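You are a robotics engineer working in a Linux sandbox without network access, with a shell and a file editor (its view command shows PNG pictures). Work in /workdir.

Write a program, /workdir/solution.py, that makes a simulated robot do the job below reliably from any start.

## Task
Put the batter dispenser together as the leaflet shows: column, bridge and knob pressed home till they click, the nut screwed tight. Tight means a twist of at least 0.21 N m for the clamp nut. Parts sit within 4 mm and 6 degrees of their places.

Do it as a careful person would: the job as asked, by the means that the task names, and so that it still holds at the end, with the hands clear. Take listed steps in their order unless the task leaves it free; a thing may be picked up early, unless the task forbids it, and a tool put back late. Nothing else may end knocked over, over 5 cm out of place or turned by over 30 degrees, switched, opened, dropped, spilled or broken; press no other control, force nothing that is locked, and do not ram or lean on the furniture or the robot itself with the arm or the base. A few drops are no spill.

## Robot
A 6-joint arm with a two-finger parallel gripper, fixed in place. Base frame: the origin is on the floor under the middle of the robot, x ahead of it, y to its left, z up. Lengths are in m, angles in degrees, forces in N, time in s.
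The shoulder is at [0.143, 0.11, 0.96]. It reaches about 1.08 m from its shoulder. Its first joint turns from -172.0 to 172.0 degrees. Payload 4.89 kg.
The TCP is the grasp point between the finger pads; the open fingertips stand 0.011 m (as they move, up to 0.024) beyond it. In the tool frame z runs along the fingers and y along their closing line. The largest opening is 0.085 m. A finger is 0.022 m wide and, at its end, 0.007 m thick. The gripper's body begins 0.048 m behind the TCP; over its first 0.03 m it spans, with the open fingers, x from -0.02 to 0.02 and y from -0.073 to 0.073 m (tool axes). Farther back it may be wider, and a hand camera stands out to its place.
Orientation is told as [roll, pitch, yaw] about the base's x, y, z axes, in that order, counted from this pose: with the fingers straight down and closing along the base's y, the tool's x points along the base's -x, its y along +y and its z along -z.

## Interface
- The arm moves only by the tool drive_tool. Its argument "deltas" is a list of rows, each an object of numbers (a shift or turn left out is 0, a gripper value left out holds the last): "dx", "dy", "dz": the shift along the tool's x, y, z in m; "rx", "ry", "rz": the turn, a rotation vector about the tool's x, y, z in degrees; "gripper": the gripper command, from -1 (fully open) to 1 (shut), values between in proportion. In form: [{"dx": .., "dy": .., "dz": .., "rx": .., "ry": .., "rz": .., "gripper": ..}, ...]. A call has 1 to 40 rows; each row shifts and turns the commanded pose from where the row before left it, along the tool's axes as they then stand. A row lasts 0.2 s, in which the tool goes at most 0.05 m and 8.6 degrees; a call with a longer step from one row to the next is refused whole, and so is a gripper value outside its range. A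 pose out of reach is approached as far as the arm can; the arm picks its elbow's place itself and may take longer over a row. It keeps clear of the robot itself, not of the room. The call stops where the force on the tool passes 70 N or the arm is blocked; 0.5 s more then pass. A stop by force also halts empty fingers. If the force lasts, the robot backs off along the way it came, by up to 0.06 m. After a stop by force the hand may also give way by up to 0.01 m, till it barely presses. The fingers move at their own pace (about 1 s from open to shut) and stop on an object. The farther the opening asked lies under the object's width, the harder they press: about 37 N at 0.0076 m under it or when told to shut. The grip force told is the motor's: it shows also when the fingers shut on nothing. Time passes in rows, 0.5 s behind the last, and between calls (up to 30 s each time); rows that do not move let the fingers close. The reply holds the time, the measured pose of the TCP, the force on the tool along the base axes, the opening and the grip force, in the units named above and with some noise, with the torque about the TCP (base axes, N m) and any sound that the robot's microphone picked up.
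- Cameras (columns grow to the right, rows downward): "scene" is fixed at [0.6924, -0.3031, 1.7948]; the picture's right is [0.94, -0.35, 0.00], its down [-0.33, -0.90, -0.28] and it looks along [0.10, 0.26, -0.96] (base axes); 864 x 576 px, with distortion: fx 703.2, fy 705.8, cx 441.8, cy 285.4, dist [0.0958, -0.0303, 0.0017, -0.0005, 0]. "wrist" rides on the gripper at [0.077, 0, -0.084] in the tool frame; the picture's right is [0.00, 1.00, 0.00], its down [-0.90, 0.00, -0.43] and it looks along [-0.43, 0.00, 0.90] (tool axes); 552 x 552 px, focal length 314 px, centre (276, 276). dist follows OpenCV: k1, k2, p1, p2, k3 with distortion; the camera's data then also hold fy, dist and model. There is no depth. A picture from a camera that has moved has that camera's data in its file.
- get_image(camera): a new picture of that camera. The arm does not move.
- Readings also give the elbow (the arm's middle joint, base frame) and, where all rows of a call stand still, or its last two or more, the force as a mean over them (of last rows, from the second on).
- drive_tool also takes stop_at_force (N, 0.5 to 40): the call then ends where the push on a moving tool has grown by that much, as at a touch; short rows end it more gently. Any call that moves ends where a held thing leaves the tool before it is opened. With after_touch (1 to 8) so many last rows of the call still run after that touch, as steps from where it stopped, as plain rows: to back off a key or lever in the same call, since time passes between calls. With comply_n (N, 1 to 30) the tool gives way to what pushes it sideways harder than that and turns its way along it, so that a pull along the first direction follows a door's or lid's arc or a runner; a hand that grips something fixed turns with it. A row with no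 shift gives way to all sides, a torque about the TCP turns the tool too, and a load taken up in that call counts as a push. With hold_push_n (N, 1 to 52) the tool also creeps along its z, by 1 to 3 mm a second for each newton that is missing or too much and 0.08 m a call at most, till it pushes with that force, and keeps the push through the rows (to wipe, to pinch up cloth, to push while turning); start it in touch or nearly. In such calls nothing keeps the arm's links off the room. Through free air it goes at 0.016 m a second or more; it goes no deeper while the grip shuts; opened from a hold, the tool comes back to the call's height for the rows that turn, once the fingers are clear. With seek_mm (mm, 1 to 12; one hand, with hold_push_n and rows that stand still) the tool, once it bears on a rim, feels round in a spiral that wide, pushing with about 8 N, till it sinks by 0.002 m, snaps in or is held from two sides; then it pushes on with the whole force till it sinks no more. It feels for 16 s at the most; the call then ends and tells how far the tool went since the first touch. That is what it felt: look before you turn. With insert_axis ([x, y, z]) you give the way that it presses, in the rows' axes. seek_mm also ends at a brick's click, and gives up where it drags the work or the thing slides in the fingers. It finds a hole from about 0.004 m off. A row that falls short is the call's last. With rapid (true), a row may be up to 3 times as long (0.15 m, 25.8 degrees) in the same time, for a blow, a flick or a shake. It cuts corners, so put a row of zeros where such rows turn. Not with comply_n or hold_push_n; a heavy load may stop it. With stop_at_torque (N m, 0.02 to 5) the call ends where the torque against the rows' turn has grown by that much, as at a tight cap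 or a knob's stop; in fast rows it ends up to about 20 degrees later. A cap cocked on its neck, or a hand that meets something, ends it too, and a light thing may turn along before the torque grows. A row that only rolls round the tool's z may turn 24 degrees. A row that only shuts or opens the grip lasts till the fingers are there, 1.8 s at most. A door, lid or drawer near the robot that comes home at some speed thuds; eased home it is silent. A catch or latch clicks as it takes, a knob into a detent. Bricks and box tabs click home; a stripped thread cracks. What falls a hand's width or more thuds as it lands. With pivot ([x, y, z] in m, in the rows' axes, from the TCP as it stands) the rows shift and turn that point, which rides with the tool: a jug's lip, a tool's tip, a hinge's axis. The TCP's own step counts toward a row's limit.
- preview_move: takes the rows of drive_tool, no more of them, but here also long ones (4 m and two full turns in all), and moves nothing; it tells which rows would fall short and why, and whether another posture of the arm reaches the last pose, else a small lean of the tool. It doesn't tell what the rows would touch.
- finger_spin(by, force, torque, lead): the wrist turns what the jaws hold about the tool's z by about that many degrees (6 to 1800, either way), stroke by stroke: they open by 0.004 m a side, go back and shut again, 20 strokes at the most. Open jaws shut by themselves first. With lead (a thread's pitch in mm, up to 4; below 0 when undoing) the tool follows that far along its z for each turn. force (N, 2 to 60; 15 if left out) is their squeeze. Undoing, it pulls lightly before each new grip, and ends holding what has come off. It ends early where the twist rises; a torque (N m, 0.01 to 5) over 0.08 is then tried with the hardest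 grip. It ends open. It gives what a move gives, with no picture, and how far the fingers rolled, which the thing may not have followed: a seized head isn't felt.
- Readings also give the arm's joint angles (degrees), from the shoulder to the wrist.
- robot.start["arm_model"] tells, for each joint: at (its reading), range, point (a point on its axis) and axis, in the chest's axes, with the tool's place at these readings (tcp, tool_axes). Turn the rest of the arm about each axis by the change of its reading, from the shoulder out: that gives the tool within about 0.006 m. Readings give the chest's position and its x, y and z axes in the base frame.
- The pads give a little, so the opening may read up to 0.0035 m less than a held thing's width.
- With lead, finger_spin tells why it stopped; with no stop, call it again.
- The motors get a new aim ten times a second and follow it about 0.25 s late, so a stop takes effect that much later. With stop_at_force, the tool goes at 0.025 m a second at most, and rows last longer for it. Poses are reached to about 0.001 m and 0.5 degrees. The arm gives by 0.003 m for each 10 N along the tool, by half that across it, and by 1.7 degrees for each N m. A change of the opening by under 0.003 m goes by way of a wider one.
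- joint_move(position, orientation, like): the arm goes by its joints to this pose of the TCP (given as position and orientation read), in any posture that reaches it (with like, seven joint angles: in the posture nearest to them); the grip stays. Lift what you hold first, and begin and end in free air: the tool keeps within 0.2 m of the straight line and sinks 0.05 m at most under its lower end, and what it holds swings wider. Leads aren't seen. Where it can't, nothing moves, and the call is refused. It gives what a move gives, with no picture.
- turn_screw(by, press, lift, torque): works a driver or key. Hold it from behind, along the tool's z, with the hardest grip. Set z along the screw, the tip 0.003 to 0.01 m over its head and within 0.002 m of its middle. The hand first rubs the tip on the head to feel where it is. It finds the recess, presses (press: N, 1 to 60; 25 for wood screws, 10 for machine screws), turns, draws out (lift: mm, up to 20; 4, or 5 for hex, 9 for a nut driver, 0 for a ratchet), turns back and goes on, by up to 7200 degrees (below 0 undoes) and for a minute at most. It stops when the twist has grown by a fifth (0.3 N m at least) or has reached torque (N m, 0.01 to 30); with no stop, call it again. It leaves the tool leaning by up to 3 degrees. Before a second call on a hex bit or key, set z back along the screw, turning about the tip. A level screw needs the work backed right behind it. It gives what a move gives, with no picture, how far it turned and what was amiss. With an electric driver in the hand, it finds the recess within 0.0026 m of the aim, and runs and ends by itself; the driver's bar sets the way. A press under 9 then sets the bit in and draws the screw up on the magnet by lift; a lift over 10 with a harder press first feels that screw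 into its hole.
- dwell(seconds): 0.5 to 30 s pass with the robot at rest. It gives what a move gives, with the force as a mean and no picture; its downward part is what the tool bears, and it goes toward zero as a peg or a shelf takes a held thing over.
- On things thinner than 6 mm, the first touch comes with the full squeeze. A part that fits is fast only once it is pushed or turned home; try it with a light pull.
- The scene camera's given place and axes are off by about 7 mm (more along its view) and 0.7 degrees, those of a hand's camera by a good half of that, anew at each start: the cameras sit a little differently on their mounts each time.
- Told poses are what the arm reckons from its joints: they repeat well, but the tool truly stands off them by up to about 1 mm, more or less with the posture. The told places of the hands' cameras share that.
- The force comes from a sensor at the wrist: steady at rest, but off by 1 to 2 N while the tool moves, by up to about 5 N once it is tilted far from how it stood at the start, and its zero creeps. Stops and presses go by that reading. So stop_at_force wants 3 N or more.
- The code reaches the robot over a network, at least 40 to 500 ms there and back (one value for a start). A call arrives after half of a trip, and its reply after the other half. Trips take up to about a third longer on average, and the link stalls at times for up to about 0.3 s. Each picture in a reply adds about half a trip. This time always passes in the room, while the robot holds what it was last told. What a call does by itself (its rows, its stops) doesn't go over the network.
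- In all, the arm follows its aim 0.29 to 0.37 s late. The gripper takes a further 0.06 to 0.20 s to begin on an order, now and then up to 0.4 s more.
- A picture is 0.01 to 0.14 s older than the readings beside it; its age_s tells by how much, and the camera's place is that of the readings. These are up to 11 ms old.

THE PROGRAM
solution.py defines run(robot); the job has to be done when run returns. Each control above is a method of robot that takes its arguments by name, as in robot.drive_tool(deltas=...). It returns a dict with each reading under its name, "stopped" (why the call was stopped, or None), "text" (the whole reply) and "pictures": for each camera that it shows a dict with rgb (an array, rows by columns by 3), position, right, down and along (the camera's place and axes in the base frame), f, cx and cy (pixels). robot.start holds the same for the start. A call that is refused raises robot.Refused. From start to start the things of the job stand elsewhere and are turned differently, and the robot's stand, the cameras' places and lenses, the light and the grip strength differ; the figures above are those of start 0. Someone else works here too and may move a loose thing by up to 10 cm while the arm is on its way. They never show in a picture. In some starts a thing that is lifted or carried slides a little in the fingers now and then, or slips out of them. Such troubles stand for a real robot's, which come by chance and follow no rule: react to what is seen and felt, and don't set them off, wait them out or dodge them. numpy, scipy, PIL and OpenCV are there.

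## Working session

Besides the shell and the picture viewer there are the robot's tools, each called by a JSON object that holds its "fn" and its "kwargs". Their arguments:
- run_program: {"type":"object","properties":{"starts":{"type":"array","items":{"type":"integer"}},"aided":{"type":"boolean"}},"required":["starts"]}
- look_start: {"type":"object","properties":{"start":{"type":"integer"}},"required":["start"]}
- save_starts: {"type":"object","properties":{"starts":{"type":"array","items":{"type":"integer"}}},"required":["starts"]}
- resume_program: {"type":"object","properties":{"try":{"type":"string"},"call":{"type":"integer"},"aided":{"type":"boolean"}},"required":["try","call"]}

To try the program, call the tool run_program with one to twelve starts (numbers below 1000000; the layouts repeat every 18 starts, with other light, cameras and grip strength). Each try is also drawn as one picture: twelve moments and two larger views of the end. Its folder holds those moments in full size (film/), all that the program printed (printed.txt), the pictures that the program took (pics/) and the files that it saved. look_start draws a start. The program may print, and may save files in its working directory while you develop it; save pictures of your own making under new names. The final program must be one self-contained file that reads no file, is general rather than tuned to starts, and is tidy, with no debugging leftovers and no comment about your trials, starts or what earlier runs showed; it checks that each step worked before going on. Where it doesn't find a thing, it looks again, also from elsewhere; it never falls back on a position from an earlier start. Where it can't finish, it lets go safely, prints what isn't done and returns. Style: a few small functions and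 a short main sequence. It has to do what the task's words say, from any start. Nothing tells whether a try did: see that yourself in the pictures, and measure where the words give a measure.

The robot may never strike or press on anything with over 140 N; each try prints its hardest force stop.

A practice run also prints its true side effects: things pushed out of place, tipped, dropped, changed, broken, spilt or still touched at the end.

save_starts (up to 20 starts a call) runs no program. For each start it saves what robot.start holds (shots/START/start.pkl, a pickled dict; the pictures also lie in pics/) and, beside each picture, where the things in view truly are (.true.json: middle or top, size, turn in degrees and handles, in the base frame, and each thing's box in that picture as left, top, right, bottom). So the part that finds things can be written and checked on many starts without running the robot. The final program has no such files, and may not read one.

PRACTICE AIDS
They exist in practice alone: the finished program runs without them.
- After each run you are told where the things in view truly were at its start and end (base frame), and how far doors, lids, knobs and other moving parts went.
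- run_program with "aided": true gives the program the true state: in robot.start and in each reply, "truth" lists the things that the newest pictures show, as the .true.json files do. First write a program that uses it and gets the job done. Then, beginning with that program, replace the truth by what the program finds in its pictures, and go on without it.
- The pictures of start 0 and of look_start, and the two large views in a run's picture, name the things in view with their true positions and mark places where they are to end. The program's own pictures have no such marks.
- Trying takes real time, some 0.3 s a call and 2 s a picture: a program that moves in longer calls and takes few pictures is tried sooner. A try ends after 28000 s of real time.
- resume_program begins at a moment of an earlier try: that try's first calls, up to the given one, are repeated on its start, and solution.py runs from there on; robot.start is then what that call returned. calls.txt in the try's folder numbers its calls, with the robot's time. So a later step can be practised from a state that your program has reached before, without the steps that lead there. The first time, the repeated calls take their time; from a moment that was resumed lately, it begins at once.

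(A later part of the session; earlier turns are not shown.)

View /workdir/tmp/a.png

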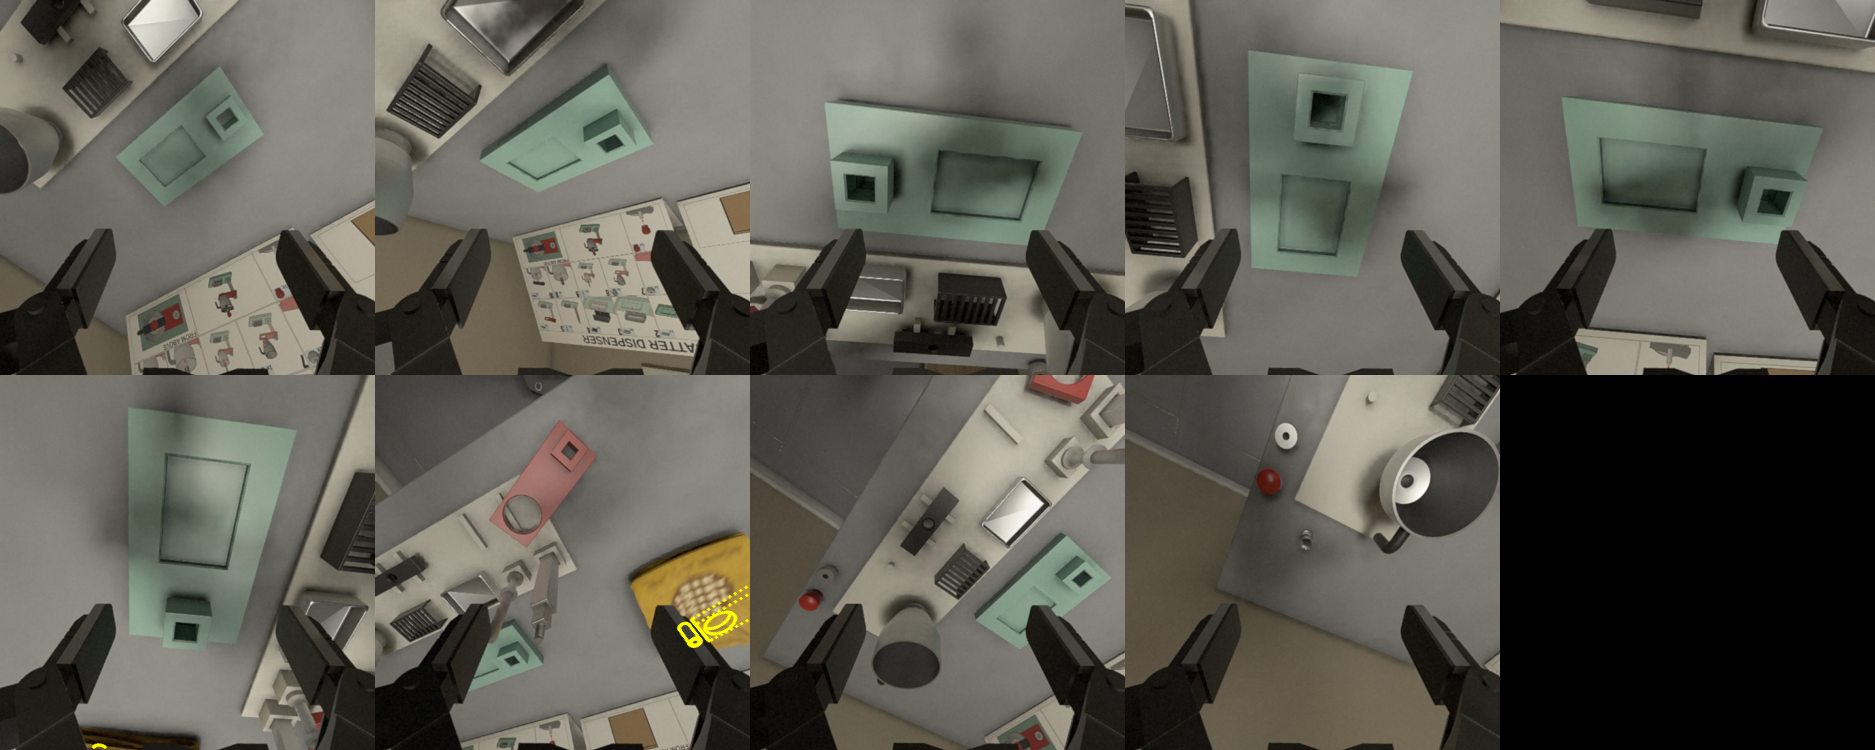

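```bash
cd /workdir; wc -l dev/src/*.py; cat dev/build.py; ls; ls tmp dev
```

```text
  124 dev/src/a_geometry.py
   77 dev/src/b_parts.py
  157 dev/src/c_vision.py
  143 dev/src/d_arm.py
  107 dev/src/e_find.py
   49 dev/src/f_plan.py
  194 dev/src/g_job.py
   64 dev/src/z_dev.py
  915 total
import glob, sys, re
final = 'final' in sys.argv
src = ''.join(open(f).read() for f in sorted(glob.glob('/workdir/dev/src/*.py')) if not (final and 'z_dev' in f))
if final: src = ''.join(l for l in src.splitlines(True) if not l.rstrip().endswith('# DEV')).rstrip() + '\n'
open('/workdir/dev/lib.py' if 'lib' in sys.argv else '/workdir/solution.py', 'w').write(src)
print(len(src.splitlines()), 'lines')
dev
pics
runs
shots
solution.py
start0
tmp
dev:
build.py
lib.py
m1.py
m2.py
m3.py
m4.py
meas.py
src
t.py
x1.py
x10.py
x11.py
x12.py
x2.py
x3.py
x4.py
x5.py
x6.py
x7.py
x8.py
x9.py
xh.py
xlib.py

tmp:
W5.pkl
a.png
b.png
b1.py
geo.py
h1.py
p1.py
s1.py
sh.py
sheet.py
sheet0.png
sheet1.png
sheet2.png
v1.py
v2.py
v3.py
x0.npy
x1.npy
```

```bash
cd /workdir; cat dev/src/a_geometry.py dev/src/b_parts.py
```

```text
"""Puts the batter dispenser together. Lengths are in mm, angles in degrees, forces in N."""
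from collections import namedtuple
from functools import lru_cache
from itertools import combinations, pairwise, product

import cv2
import numpy as np
from numpy.linalg import inv, norm
from scipy.optimize import least_squares
from scipy.spatial.transform import Rotation


# ---------------------------------------------------------------- frames and shapes

def pose(x=0, y=0, z=0, rx=0, ry=0, rz=0):
    """The frame that is shifted by x, y, z and turned by the rotation vector rx, ry, rz."""
    frame = np.eye(4)
    frame[:3, :3] = cv2.Rodrigues(np.radians([rx, ry, rz]))[0]
    frame[:3, 3] = x, y, z
    return frame


def numbers(frame):
    """The six numbers from which pose() makes this frame."""
    return np.r_[frame[:3, 3], Rotation.from_matrix(frame[:3, :3]).as_rotvec(degrees=True)]


def put(frame, points):
    return points @ frame[:3, :3].T + frame[:3, 3]


def unit(vectors):
    return vectors / np.maximum(norm(vectors, axis=-1, keepdims=True), 1e-9)


def line(a, b):
    """Samples along a straight edge: each row is a point and the edge's direction there."""
    count = int(np.clip(norm(b - a) / 3, 2, 16))
    share = (np.arange(count)[:, None] + 0.5) / count
    return np.c_[a + share * (b - a), np.tile(unit(b - a), (count, 1))]


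def beyond(*excesses):
    """The signed distance to a body, from the distances past each of its bounds."""
    return np.sqrt(sum(np.maximum(e, 0) ** 2 for e in excesses)) + np.minimum(np.max(excesses, axis=0), 0)


class Block:
    def __init__(self, length, width, low, high, x=0, y=0):
        self.centre = np.array([x, y, (low + high) / 2])
        self.half = np.array([length, width, high - low]) / 2

    def distance(self, points, open_top=False):
        x, y, z = (points - self.centre).T
        return beyond(abs(x) - self.half[0], abs(y) - self.half[1], (-z if open_top else abs(z)) - self.half[2])

    def edges(self):
        corners = self.centre + self.half * np.array(list(product((-1, 1), repeat=3)))
        return [line(a, b) for a, b in combinations(corners, 2) if np.count_nonzero(a != b) == 1]

    def flanks(self, eye):
        return []


class Cone:
    def __init__(self, foot, head, low, high, x=0, y=0):
        self.centre = np.array([x, y, (low + high) / 2])
        self.half = np.array([max(foot, head), max(foot, head), high - low]) / 2
        self.radius, self.slope = (foot + head) / 4, (head - foot) / 2 / (high - low)

    def rim(self, angle, side):
        z = side * self.half[2]
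        radius = self.radius + self.slope * z
        return self.centre + np.stack([radius * np.cos(angle), radius * np.sin(angle), z + 0 * angle], axis=-1)

    def distance(self, points, open_top=False):
        x, y, z = (points - self.centre).T
        radius = self.radius + self.slope * np.clip(z, -self.half[2], self.half[2])
        return beyond((np.hypot(x, y) - radius) / np.hypot(1, self.slope), (-z if open_top else abs(z)) - self.half[2])

    def edges(self):
        angle = np.linspace(0, 2 * np.pi, int(np.clip(self.radius * 2.5, 14, 48)), endpoint=False)
        return [np.c_[self.rim(angle, side), -np.sin(angle), np.cos(angle), 0 * angle] for side in (-1, 1)]

    def flanks(self, eye):
        """The two lines where the round side turns away from the eye."""
        x, y, z = eye - self.centre
        share = (self.radius + self.slope * z) / max(np.hypot(x, y), 1e-6)
        angles = [np.arctan2(y, x) + side * np.arccos(share) for side in (-1, 1) if abs(share) < 1]
        return [line(self.rim(angle, -1), self.rim(angle, 1)) for angle in angles]


class Shape:
    """Solids, less hollows that are open to the top."""

    def __init__(self, *solids, hollows=()):
        self.solids, self.hollows = solids, tuple(hollows)
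        self.low = np.min([s.centre - s.half for s in solids], axis=0)
        self.high = np.max([s.centre + s.half for s in solids], axis=0)
        edges = np.vstack([edge for body in solids + self.hollows for edge in body.edges()])
        across = unit(np.cross(edges[:, 3:], np.where(abs(edges[:, 5:]) < 0.5, [0, 0, 1], [1, 0, 0])))
        around = [np.cos(a) * across + np.sin(a) * np.cross(edges[:, 3:], across) for a in np.radians(range(5, 360, 10))]
        filled = sum(self.distance(edges[:, :3] + 0.3 * way) < 0 for way in around)
        self.creases = edges[(filled % 36 != 0) & (abs(filled - 18) > 3)]

    def distance(self, points):
        inside = np.min([solid.distance(points) for solid in self.solids], axis=0)
        return np.max([inside] + [-hollow.distance(points, True) for hollow in self.hollows], axis=0)

    def outline(self, eye):
        return np.vstack([self.creases] + [flank for solid in self.solids for flank in solid.flanks(eye)])


def distances(things, points, limit):
    """How far each point is from the nearest of the things (pairs of shape and frame), up to the limit."""
    found = np.full(len(points), float(limit))
    for shape, frame in things:
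        local = put(inv(frame), points)
        near = ((local > shape.low - limit) & (local < shape.high + limit)).all(axis=1)
        if near.any():
            found[near] = np.minimum(found[near], shape.distance(local[near]))
    return found


# ---------------------------------------------------------------- the parts, each with its foot at z = 0

SHAPES = {
    "bench": Shape(Block(3000, 2000, -40, 0), Block(3000, 200, 0, 280, y=480)),
    "base": Shape(Block(190, 110, 0, 20), Block(40, 40, 20, 42, -65),
                  hollows=[Block(20.6, 20.6, 6, 42, -65), Block(82, 58, 14, 20, 30)]),
    "board": Shape(Block(480, 160, 0, 8), Block(36, 36, 8, 28, -214, 40), Block(32, 32, 8, 30, -156, 40),
                   Block(7.5, 55, 8, 18, -195, -43.5), Block(7.5, 55, 8, 18, -135, -43.5),
                   Block(7, 50, 8, 18, -10, -44), Block(7, 50, 8, 18, 30, -44), Cone(10, 10, 8, 22, 100, -47),
                   hollows=[Block(22, 22, 8, 28, -214, 40), Cone(14, 14, 8, 30, -156, 40)]),
    "pan": Shape(Block(80, 56, 0, 18), hollows=[Block(75, 51, 4, 18)]),
    "grate": Shape(Block(71, 4, 0, 26, 0, -22), Block(71, 4, 0, 26, 0, 22), Block(71, 48, 22, 26)),
    "column": Shape(Block(20, 20, 0, 130), Block(14, 14, 130, 153), Cone(8, 8, 153, 170)),
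    "arm": Shape(Block(147, 60, 0, 12), Block(32, 32, 12, 24, -53.5),
                 hollows=[Cone(50.5, 50.5, 0, 12, 41.5), Block(15, 15, 0, 24, -53.5)]),
    "nut": Shape(Cone(19, 19, 0, 4), Cone(28, 28, 4, 16), hollows=[Cone(8.6, 8.6, 0, 16)]),
    "hopper": Shape(Cone(48, 48, 0, 22), Cone(56, 90, 22, 65), Cone(90, 90, 65, 107),
                    Block(30, 11, 87, 93, 59), Cone(12, 12, 45, 90, 71),
                    hollows=[Cone(16, 16, 0, 24), Cone(50, 84, 24, 65), Cone(84, 84, 65, 107)]),
    "rod": Shape(Cone(12, 12, 0, 138), Cone(12, 9, 138, 140), Cone(24, 24, 18, 22), Cone(22, 22, 55, 58)),
    "spring": Shape(Cone(19, 19, 0, 36), hollows=[Cone(14, 14, 0, 36)]),
    "bridge": Shape(Block(98, 26, 8, 19), Block(6, 20, 0, 8, -37), Block(6, 20, 0, 8, 37),
                    hollows=[Cone(13.5, 13.5, 8, 17), Cone(13.5, 17, 17, 19)]),
    "knob": Shape(Cone(23, 23, 0, 8), Cone(23, 30, 8, 13), Cone(30, 30, 13, 25), Cone(30, 19, 25, 29), Cone(19, 6, 29, 30)),
}


# seat: its place in the base's frame; guide: the part that it goes into or over; entry: how far it has to come down
# there; symmetry: the turn that leaves it as it was; width, band: the size and the heights of what the fingers take
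# hold of; grips: where they may do so, closing along y; home: its own place on the draining board, if it has one.
Part = namedtuple("Part", "seat guide entry symmetry width band grips home")
ACROSS = [pose(rz=turn) for turn in (0, 180)]
SQUARE = [pose(rz=turn) for turn in range(0, 360, 90)]
ROUND = [pose(rz=turn) for turn in range(0, 360, 15)]
RIM = [pose(rz=turn) @ pose(y=43.5) @ side for turn in range(-45, 226, 15) for side in ACROSS]
PARTS = {
    "pan": Part(pose(30, 0, 14), "base", 6, 180, 56, (8, 18), ACROSS, pose(-70, 40, 8)),
    "grate": Part(pose(30, 0, 18), "pan", 14, 180, 48, (16.5, 26), ACROSS, pose(40, 40, 8)),
    "column": Part(pose(-65, 0, 6), "base", 36, 90, 20, (104, 130), SQUARE, pose(-214, 40, 8)),
    "arm": Part(pose(-11.5, 0, 136), "column", 40, 360, 32, (14, 24), [pose(-53.5) @ g for g in ACROSS], None),
    "nut": Part(pose(-65, 0, 167.8), "column", 8, 15, 28, (3.5, 16), ROUND, None),
    "hopper": Part(pose(30, 0, 126), "arm", 50, 360, 5, (81, 107), RIM, pose(155, 33, 8)),
    "rod": Part(pose(30, 0, 132), "hopper", 101, 15, 12, (104, 140), ROUND, pose(-156, 40, 12)),
    "spring": Part(pose(30, 0, 193), "rod", 79, 15, 19, (14, 36), ROUND, None),
    "bridge": Part(pose(30, 0, 225), "rod", 39, 180, 26, (9, 19), ACROSS, pose(10, -44, 10)),
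    "knob": Part(pose(30, 0, 260), "rod", 12, 15, 30, (9, 25), ROUND, None),
}
CLICKING = ("column", "bridge", "knob")
NUT_SEAT = pose(-65, 0, 160)


def fingertip(opening):
    """How far the fingertips stand beyond the TCP."""
    return min(24.6, np.sqrt(57.15 ** 2 - (opening / 2 - 5) ** 2) - 32.1)


@lru_cache(maxsize=None)
def hand(opening):
    """The gripper with its camera, in the tool's frame."""
    tip, inner = fingertip(opening), opening / 2
    fingers = [block for side in (-1, 1) for block in (
        Block(22, 7, tip - 38, tip, y=side * (inner + 3.5)),
        Block(16, 13, tip - 42, tip - 5, y=side * (inner + 6.5)),
        Block(36, 31, -50, tip - 42, y=side * (inner + 15.5)))]
    return Shape(Block(38, 138, -104, -48), Block(24, 36, -120, -83, -43), Block(58, 26, -122, -84, 67),
                 Cone(76, 76, -170, -102), *fingers)


@lru_cache(maxsize=None)
def skin(shape):
    """Points spread over the surface of a shape."""
    grids = [np.meshgrid(*(np.linspace(c - h, c + h, int(h / 3.5) + 2) for c, h in zip(solid.centre, solid.half)))
             for solid in shape.solids]
    points = np.vstack([np.reshape(grid, (3, -1)).T for grid in grids] + [shape.creases[:, :3]])
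    return points[abs(shape.distance(points)) < 1]
```

```bash
cd /workdir; cat dev/src/c_vision.py dev/src/d_arm.py
```

```text
# ---------------------------------------------------------------- seeing

TINTS = {"base": (1, 0, 1.1), "arm": (0, 1, 1.25), "knob": (0, 1, 1.25)}
RAY = np.r_[np.arange(1, 60, 2.0), np.arange(62, 260, 4.0)]


class View:
    """One picture, with the place of its camera."""

    def __init__(self, picture, own=()):
        self.own = list(own)
        self.frame = pose(*np.multiply(picture["position"], 1000))
        self.frame[:3, :3] = Rotation.from_matrix(np.c_[picture["right"], picture["down"], picture["along"]]).as_matrix()
        self.lens = np.array([[picture["f"], 0, picture["cx"]], [0, picture.get("fy", picture["f"]), picture["cy"]], [0, 0, 1]])
        rgb = cv2.undistort(picture["rgb"], self.lens, np.asarray(picture["dist"])) if "dist" in picture else picture["rgb"]
        self.image = cv2.GaussianBlur(rgb.astype(np.float32), (0, 0), 0.7)
        across, down = (cv2.Sobel(self.image, -1, *order, scale=1 / 8) for order in ((1, 0), (0, 1)))
        slope = across + 1j * down
        strength = (abs(slope) ** 2).sum(axis=2)
        self.grain = np.sqrt(np.median(strength))
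        # Squaring doubles the angle, so that an edge counts alike whichever of its sides is the brighter.
        self.field = ((slope ** 2).sum(axis=2) / (strength + (3 * self.grain + 2) ** 2)).astype(np.complex64)

    def project(self, frames, points):
        """The pixels (column + 1j * row) at which the points of one or many frames show."""
        matrix = (self.lens @ inv(self.frame)[:3] @ frames).astype(points.dtype)
        seen = matrix[..., :3] @ points.T + matrix[..., 3:]
        return (seen[..., 0, :] + 1j * seen[..., 1, :]) / np.maximum(seen[..., 2, :], 1)

    def normals(self, frames, edges):
        """The pixels of edge samples, and the directions across the edges there."""
        pixels = self.project(frames, edges[:, :3])
        along = self.project(frames, edges[:, :3] + edges[:, 3:]) - pixels
        return pixels, 1j * along / (abs(along) + 1e-6)

    def shows(self, pixels):
        rows, columns = self.field.shape
        return (abs(pixels.real - columns / 2) < columns / 2 - 4) & (abs(pixels.imag - rows / 2) < rows / 2 - 4)

    def tinted(self, points, tint):
        """Which of the points show with one colour channel clearly above another."""
        pixels = self.project(np.eye(4), points)
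        shown = self.shows(pixels)
        pixels = np.where(shown, pixels, 0)
        ratio = (self.image[..., tint[0]] + 5) / (self.image[..., tint[1]] + 5)
        return shown & (ratio[pixels.imag.astype(int), pixels.real.astype(int)] > tint[2] * np.median(ratio))

    def visible(self, shape, frame, others):
        """The samples of a shape's edges that this picture can show."""
        edges = shape.outline(put(inv(frame), self.frame[:3, 3]))
        edges = edges[self.shows(self.project(frame, edges[:, :3]))]
        points = put(frame, edges[:, :3])
        sight = self.frame[:3, 3] - points
        reach = np.minimum(RAY, norm(sight, axis=1, keepdims=True) - 35)
        rays = points[:, None] + reach[..., None] * unit(sight)[:, None]
        depth = distances([(shape, frame), *others, *self.own], rays.reshape(-1, 3), 0)
        return edges[depth.reshape(len(edges), len(RAY)).min(axis=1) > -0.12]

    def agreement(self, frames, edges):
        """For each frame, how well the picture's edges run along the given ones (about 0 by chance, 1 at best)."""
        pixels, across = self.normals(frames, edges.astype(np.float32))
        shown = self.shows(pixels)
        pixels = np.where(shown, pixels + (0.5 + 0.5j), 0)
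        return (shown * self.field[pixels.imag.astype(int), pixels.real.astype(int)] * across.conj() ** 2).real.sum(axis=-1)

    def snap(self, frame, edges, reach):
        """For each sample, the offset to the likeliest edge in the picture within reach; nan where there is none."""
        pixels, across = self.normals(frame, edges)
        steps = np.arange(-reach - 1, reach + 1.1, 0.5)
        profile = 0
        for aside in (-1.2j, 0, 1.2j):
            grid = (pixels[:, None] + (steps + aside) * across[:, None]).astype(np.complex64)
            profile = profile + cv2.remap(self.image, grid.real, grid.imag, cv2.INTER_CUBIC, borderMode=cv2.BORDER_REPLICATE) / 3
        slope = norm(profile[:, 2:] - profile[:, :-2], axis=2)
        left, middle, right = slope[:, :-2], slope[:, 1:-1], slope[:, 2:]
        peak = (middle >= left) & (middle > right) & (middle > 2.5 * self.grain + 1)
        offsets = steps[2:-2] + 0.25 * (left - right) / np.minimum(left - 2 * middle + right, -1e-6)
        best = (peak * np.sqrt(middle) * np.exp(-0.7 * (steps[2:-2] / reach) ** 2)).argmax(axis=1)
        return np.where(peak.any(axis=1), offsets[np.arange(len(best)), best], np.nan)


def fit(shape, frame, views, others, slack, reaches=(4, 3, 2), pivot=None, mount_slack=(0,) * 6):
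    """Move a shape till its edges lie on those in the pictures. slack tells how far it may be off in each of the six
    numbers about the pivot, mount_slack the same for the camera on its mount. Gives its frame and the camera's shift."""
    pivot = frame if pivot is None else pivot
    placed = inv(pivot) @ frame
    sizes = np.r_[slack, mount_slack].astype(float)
    free = np.diag(sizes)[:, sizes > 0]
    state = np.zeros(free.shape[1])

    def seen_by(view, values):
        change = free @ values
        return view.frame @ inv(view.frame @ pose(*change[6:])) @ pivot @ pose(*change[:6]) @ placed

    def misfit(values):
        return np.concatenate([((view.project(seen_by(view, values), points) - pixels) * across.conj()).real
                               for view, points, pixels, across in marks] + [0.7 * values])

    samples = [(view, view.visible(shape, frame, others)) for view in views]
    for reach in reaches:
        marks = []
        for view, edges in (pair for pair in samples if len(pair[1])):
            pixels, across = view.normals(seen_by(view, state), edges)
            offsets = view.snap(seen_by(view, state), edges, reach)
            found = np.isfinite(offsets)
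            marks.append((view, edges[found, :3], (pixels + offsets * across)[found], across[found]))
        for _ in range(4):
            error = misfit(state)
            weight = 1 / (1 + (error * 5 / reach) ** 2)
            weight[-len(state):] = 1
            slopes = np.array([(misfit(state + 1e-3 * step) - error) / 1e-3 for step in np.eye(len(state))])
            state = state - np.linalg.solve(slopes * weight @ slopes.T, slopes @ (weight * error))
    change = free @ state
    return pivot @ pose(*change[:6]) @ placed, pose(*change[6:])


def support(shape, frame, views, others):
    """The share of a shape's visible edges that the pictures bear out."""
    hits = total = 0
    for view in views:
        edges = view.visible(shape, frame, others)
        if len(edges):
            pixels, across = view.normals(frame, edges)
            along = (view.field[np.rint(pixels.imag).astype(int), np.rint(pixels.real).astype(int)] * across.conj() ** 2).real
            hits += np.count_nonzero((abs(view.snap(frame, edges, 1.5)) < 1.2) & (along > 0.1))
            total += len(edges)
    return hits / (total + 10)


def likeliest(shape, frames, views, others):
    """Of many frames that lie near each other, the one that agrees best with the pictures, after its score."""
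    samples = [(view, view.visible(shape, frames[len(frames) // 2], others)) for view in views]
    scores = sum(view.agreement(frames, edges) for view, edges in samples) / (sum(len(e) for _, e in samples) + 40)
    return scores.max(), frames[scores.argmax()]


def spread(frame, spots):
    """Copies of a frame, moved to each of the spots."""
    frames = np.tile(frame, (len(spots), 1, 1))
    frames[:, :3, 3] = spots
    return frames


def grid(xs, ys, zs=(0,)):
    return np.stack(np.meshgrid(xs, ys, zs), axis=-1).reshape(-1, 3).astype(float)


def sweep(name, spots, turns, views):
    """The likeliest frames of a thing that stands upright on one of the spots, best first."""
    if name in TINTS:
        spots = spots[np.any([view.tinted(spots + (0, 0, 15), TINTS[name]) for view in views], axis=0)]
    tiles = np.floor(spots[:, :2] / 70) @ (1, 1000)
    found = [likeliest(SHAPES[name], spread(pose(rz=turn), spots[tiles == tile]), views, [])
             for tile in np.unique(tiles) for turn in turns]
    return [frame for _, frame in sorted(found, key=lambda pair: -pair[0])]


# ---------------------------------------------------------------- moving

SHOULDER = np.array([60, 0, 960])
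UPPER_ARM, FOREARM, WRIST_ASIDE, WRIST_BACK, TOOL_LENGTH, LINK_RADIUS = 425, 392, 134, 100, 242, 46
STRETCH, ROLL = 806, 166
DOWN = pose(ry=180)
Posture = namedtuple("Posture", "stretch bearing roll links")


class Trouble(Exception):
    """Something did not go as it should."""


def posture(tool):
    """How the arm stands for a pose of the tool: shoulder to wrist, first and last joint, and points along its links."""
    axis = tool[:3, 2]
    wrist = tool[:3, 3] - TOOL_LENGTH * axis - SHOULDER
    bearing = np.arctan2(wrist[1], wrist[0]) - np.arcsin(min(1, WRIST_ASIDE / norm(wrist[:2])))
    side = np.array([-np.sin(bearing), np.cos(bearing), 0])
    knuckle = wrist + WRIST_BACK * unit(np.cross(side, axis))
    end = knuckle - WRIST_ASIDE * side
    along = min(UPPER_ARM, (UPPER_ARM ** 2 - FOREARM ** 2 + end @ end) / (2 * norm(end)))
    elbow = along * unit(end) + np.sqrt(UPPER_ARM ** 2 - along ** 2) * np.cross(unit(end), side)
    joints = [wrist + 100 * axis, wrist - 20 * axis, wrist, knuckle, knuckle + 20 * side, end - 20 * side, end, elbow]
    links = SHOULDER + np.vstack([np.linspace(a, b, int(norm(b - a) / 25) + 2) for a, b in pairwise(joints)])
    return Posture(norm(end), np.degrees(bearing), np.degrees(np.arctan2(*side @ tool[:3, :2])), links)


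def clearance(tool, points, things, limit=30):
    """The gap between the things and the arm with the given points on its tool; far below 0 if it can't get there."""
    stands = posture(tool)
    if stands.stretch > STRETCH + 1 or abs(stands.roll) > ROLL + 6:
        return -100
    return min(distances(things, put(tool, points), limit).min(),
               distances(things, stands.links, limit + LINK_RADIUS).min() - LINK_RADIUS)


def drawn_in(tool):
    """The pose, moved toward the robot as far as is needed to reach it."""
    while (excess := posture(tool).stretch - STRETCH) > 0.5:
        tool = pose(*unit(SHOULDER[:2] - tool[:2, 3]) * excess) @ tool
    return tool


def coordinates(tool):
    """Position, tilt and turn of the tool, counted so that the last joint stays in range between any two poses."""
    stands = posture(tool)
    _, _, z, w = Rotation.from_matrix((tool @ DOWN)[:3, :3]).as_quat()
    about = stands.bearing - stands.roll
    turn = about + (2 * np.degrees(np.arctan2(z, w)) - about + 180) % 360 - 180
    return np.r_[numbers(tool @ DOWN @ pose(rz=-turn))[:5], turn]


def leg(start, goal, step):
    """The poses along a straight way, one for each row."""
    a, b = coordinates(start), coordinates(goal)
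    count = int(max(norm((b - a)[:3]) / step, (norm((b - a)[3:5]) + abs(b - a)[5]) / 7.5)) + 1
    return [pose(*c[:5]) @ pose(rz=c[5]) @ DOWN for c in np.linspace(a, b, count + 1)[1:]]


def route(start, goal, points, things):
    """The lowest way up, across and down that keeps clear of the things."""
    options = []
    for height in np.arange(min(start[2, 3], goal[2, 3]), 1300, 30):
        corners = [drawn_in(pose(z=max(0, height - end[2, 3])) @ end) for end in (start, goal)]
        legs = [[drawn_in(f) for f in leg(a, b, 30)] for a, b in pairwise([start, *corners, goal])]
        up, across, down = (min(clearance(f, points, things) for f in frames) for frames in legs)
        options.append((min(up + 22, across, down + 22), [f for frames in legs for f in frames + frames[-1:]]))
        if options[-1][0] >= 22:
            break
    gap, frames = max(options, key=lambda option: option[0])
    if gap < 8:
        raise Trouble("there is no clear way")
    return frames


class Arm:
    """The robot, with what it knows of the things around it."""

    def __init__(self, robot):
        self.robot = robot
        self.places = {}
        self.built = ["base"]
        self.held, self.in_hand = None, None
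        self.mount = pose()
        self.clicks = 0
        self.read(robot.start)

    def read(self, reply):
        self.reply = reply
        self.tool = pose(*np.multiply(reply["position"], 1000))
        self.tool[:3, :3] = Rotation.from_euler("xyz", reply["orientation"], degrees=True).as_matrix() @ DOWN[:3, :3]
        self.opening = round(1000 * reply["opening"])
        heard = str(reply.get("heard", ""))
        self.clicks += heard.count("snap") - heard.count("pop")
        dev_reply(self)  # DEV

    def things(self, *left_out):
        return [(SHAPES[name], frame) for name, frame in self.places.items() if name not in (self.held, *left_out)]

    def send(self, rows, **options):
        """Run the rows; tells why they were stopped, if they were."""
        for first in range(0, len(rows), 40):
            self.read(self.robot.drive_tool(deltas=rows[first:first + 40], **options))
            if self.reply["stopped"]:
                break
        return self.reply["stopped"]

    def follow(self, frames, rest=0, **options):
        steps = [numbers(inv(a) @ b) / (1000, 1000, 1000, 1, 1, 1) for a, b in pairwise([self.tool, *frames])]
        rows = [dict(zip(("dx", "dy", "dz", "rx", "ry", "rz"), step.tolist())) for step in steps]
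        return self.send(rows + [{}] * rest, **options)

    def move(self, goal, step=12, rest=0, **options):
        return self.follow(leg(self.tool, goal, step), rest, **options)

    def travel(self, goal):
        points = skin(hand(self.opening))
        if self.held:
            points = np.vstack([points, put(self.in_hand, skin(SHAPES[self.held]))])
        if self.follow(route(self.tool, goal, points, self.things()), rest=2):
            raise Trouble(f"the arm was stopped on its way: {self.reply['stopped']}")

    def grip(self, opening):
        self.send([{"gripper": 1 - 2 * min(opening, 85) / 85}])

    def look(self, tool=None):
        if tool is not None:
            self.travel(tool)
        view = View(self.robot.get_image(camera="wrist")["pictures"]["wrist"], [(hand(self.opening), self.tool)])
        view.frame = view.frame @ self.mount
        return view

    def look_at(self, point, distance, turns=(0,), lean=0):
        """Point the fingers at the spot, leaning by at least so much, and take a picture at each turn of the last joint."""
        outward = pose(*point, rz=np.degrees(np.arctan2(*(point - SHOULDER)[1::-1])))
        for farther, more in product((0, 50, 100, 150), range(0, 56, 5)):
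            tools = [outward @ pose(ry=-lean - more) @ pose(z=distance + farther, rz=turn) @ DOWN for turn in turns]
            if all(clearance(tool, skin(hand(self.opening)), self.things()) >= 28 for tool in tools):
                return [self.look(tool) for tool in tools]
        raise Trouble("there is no place to look from")
```

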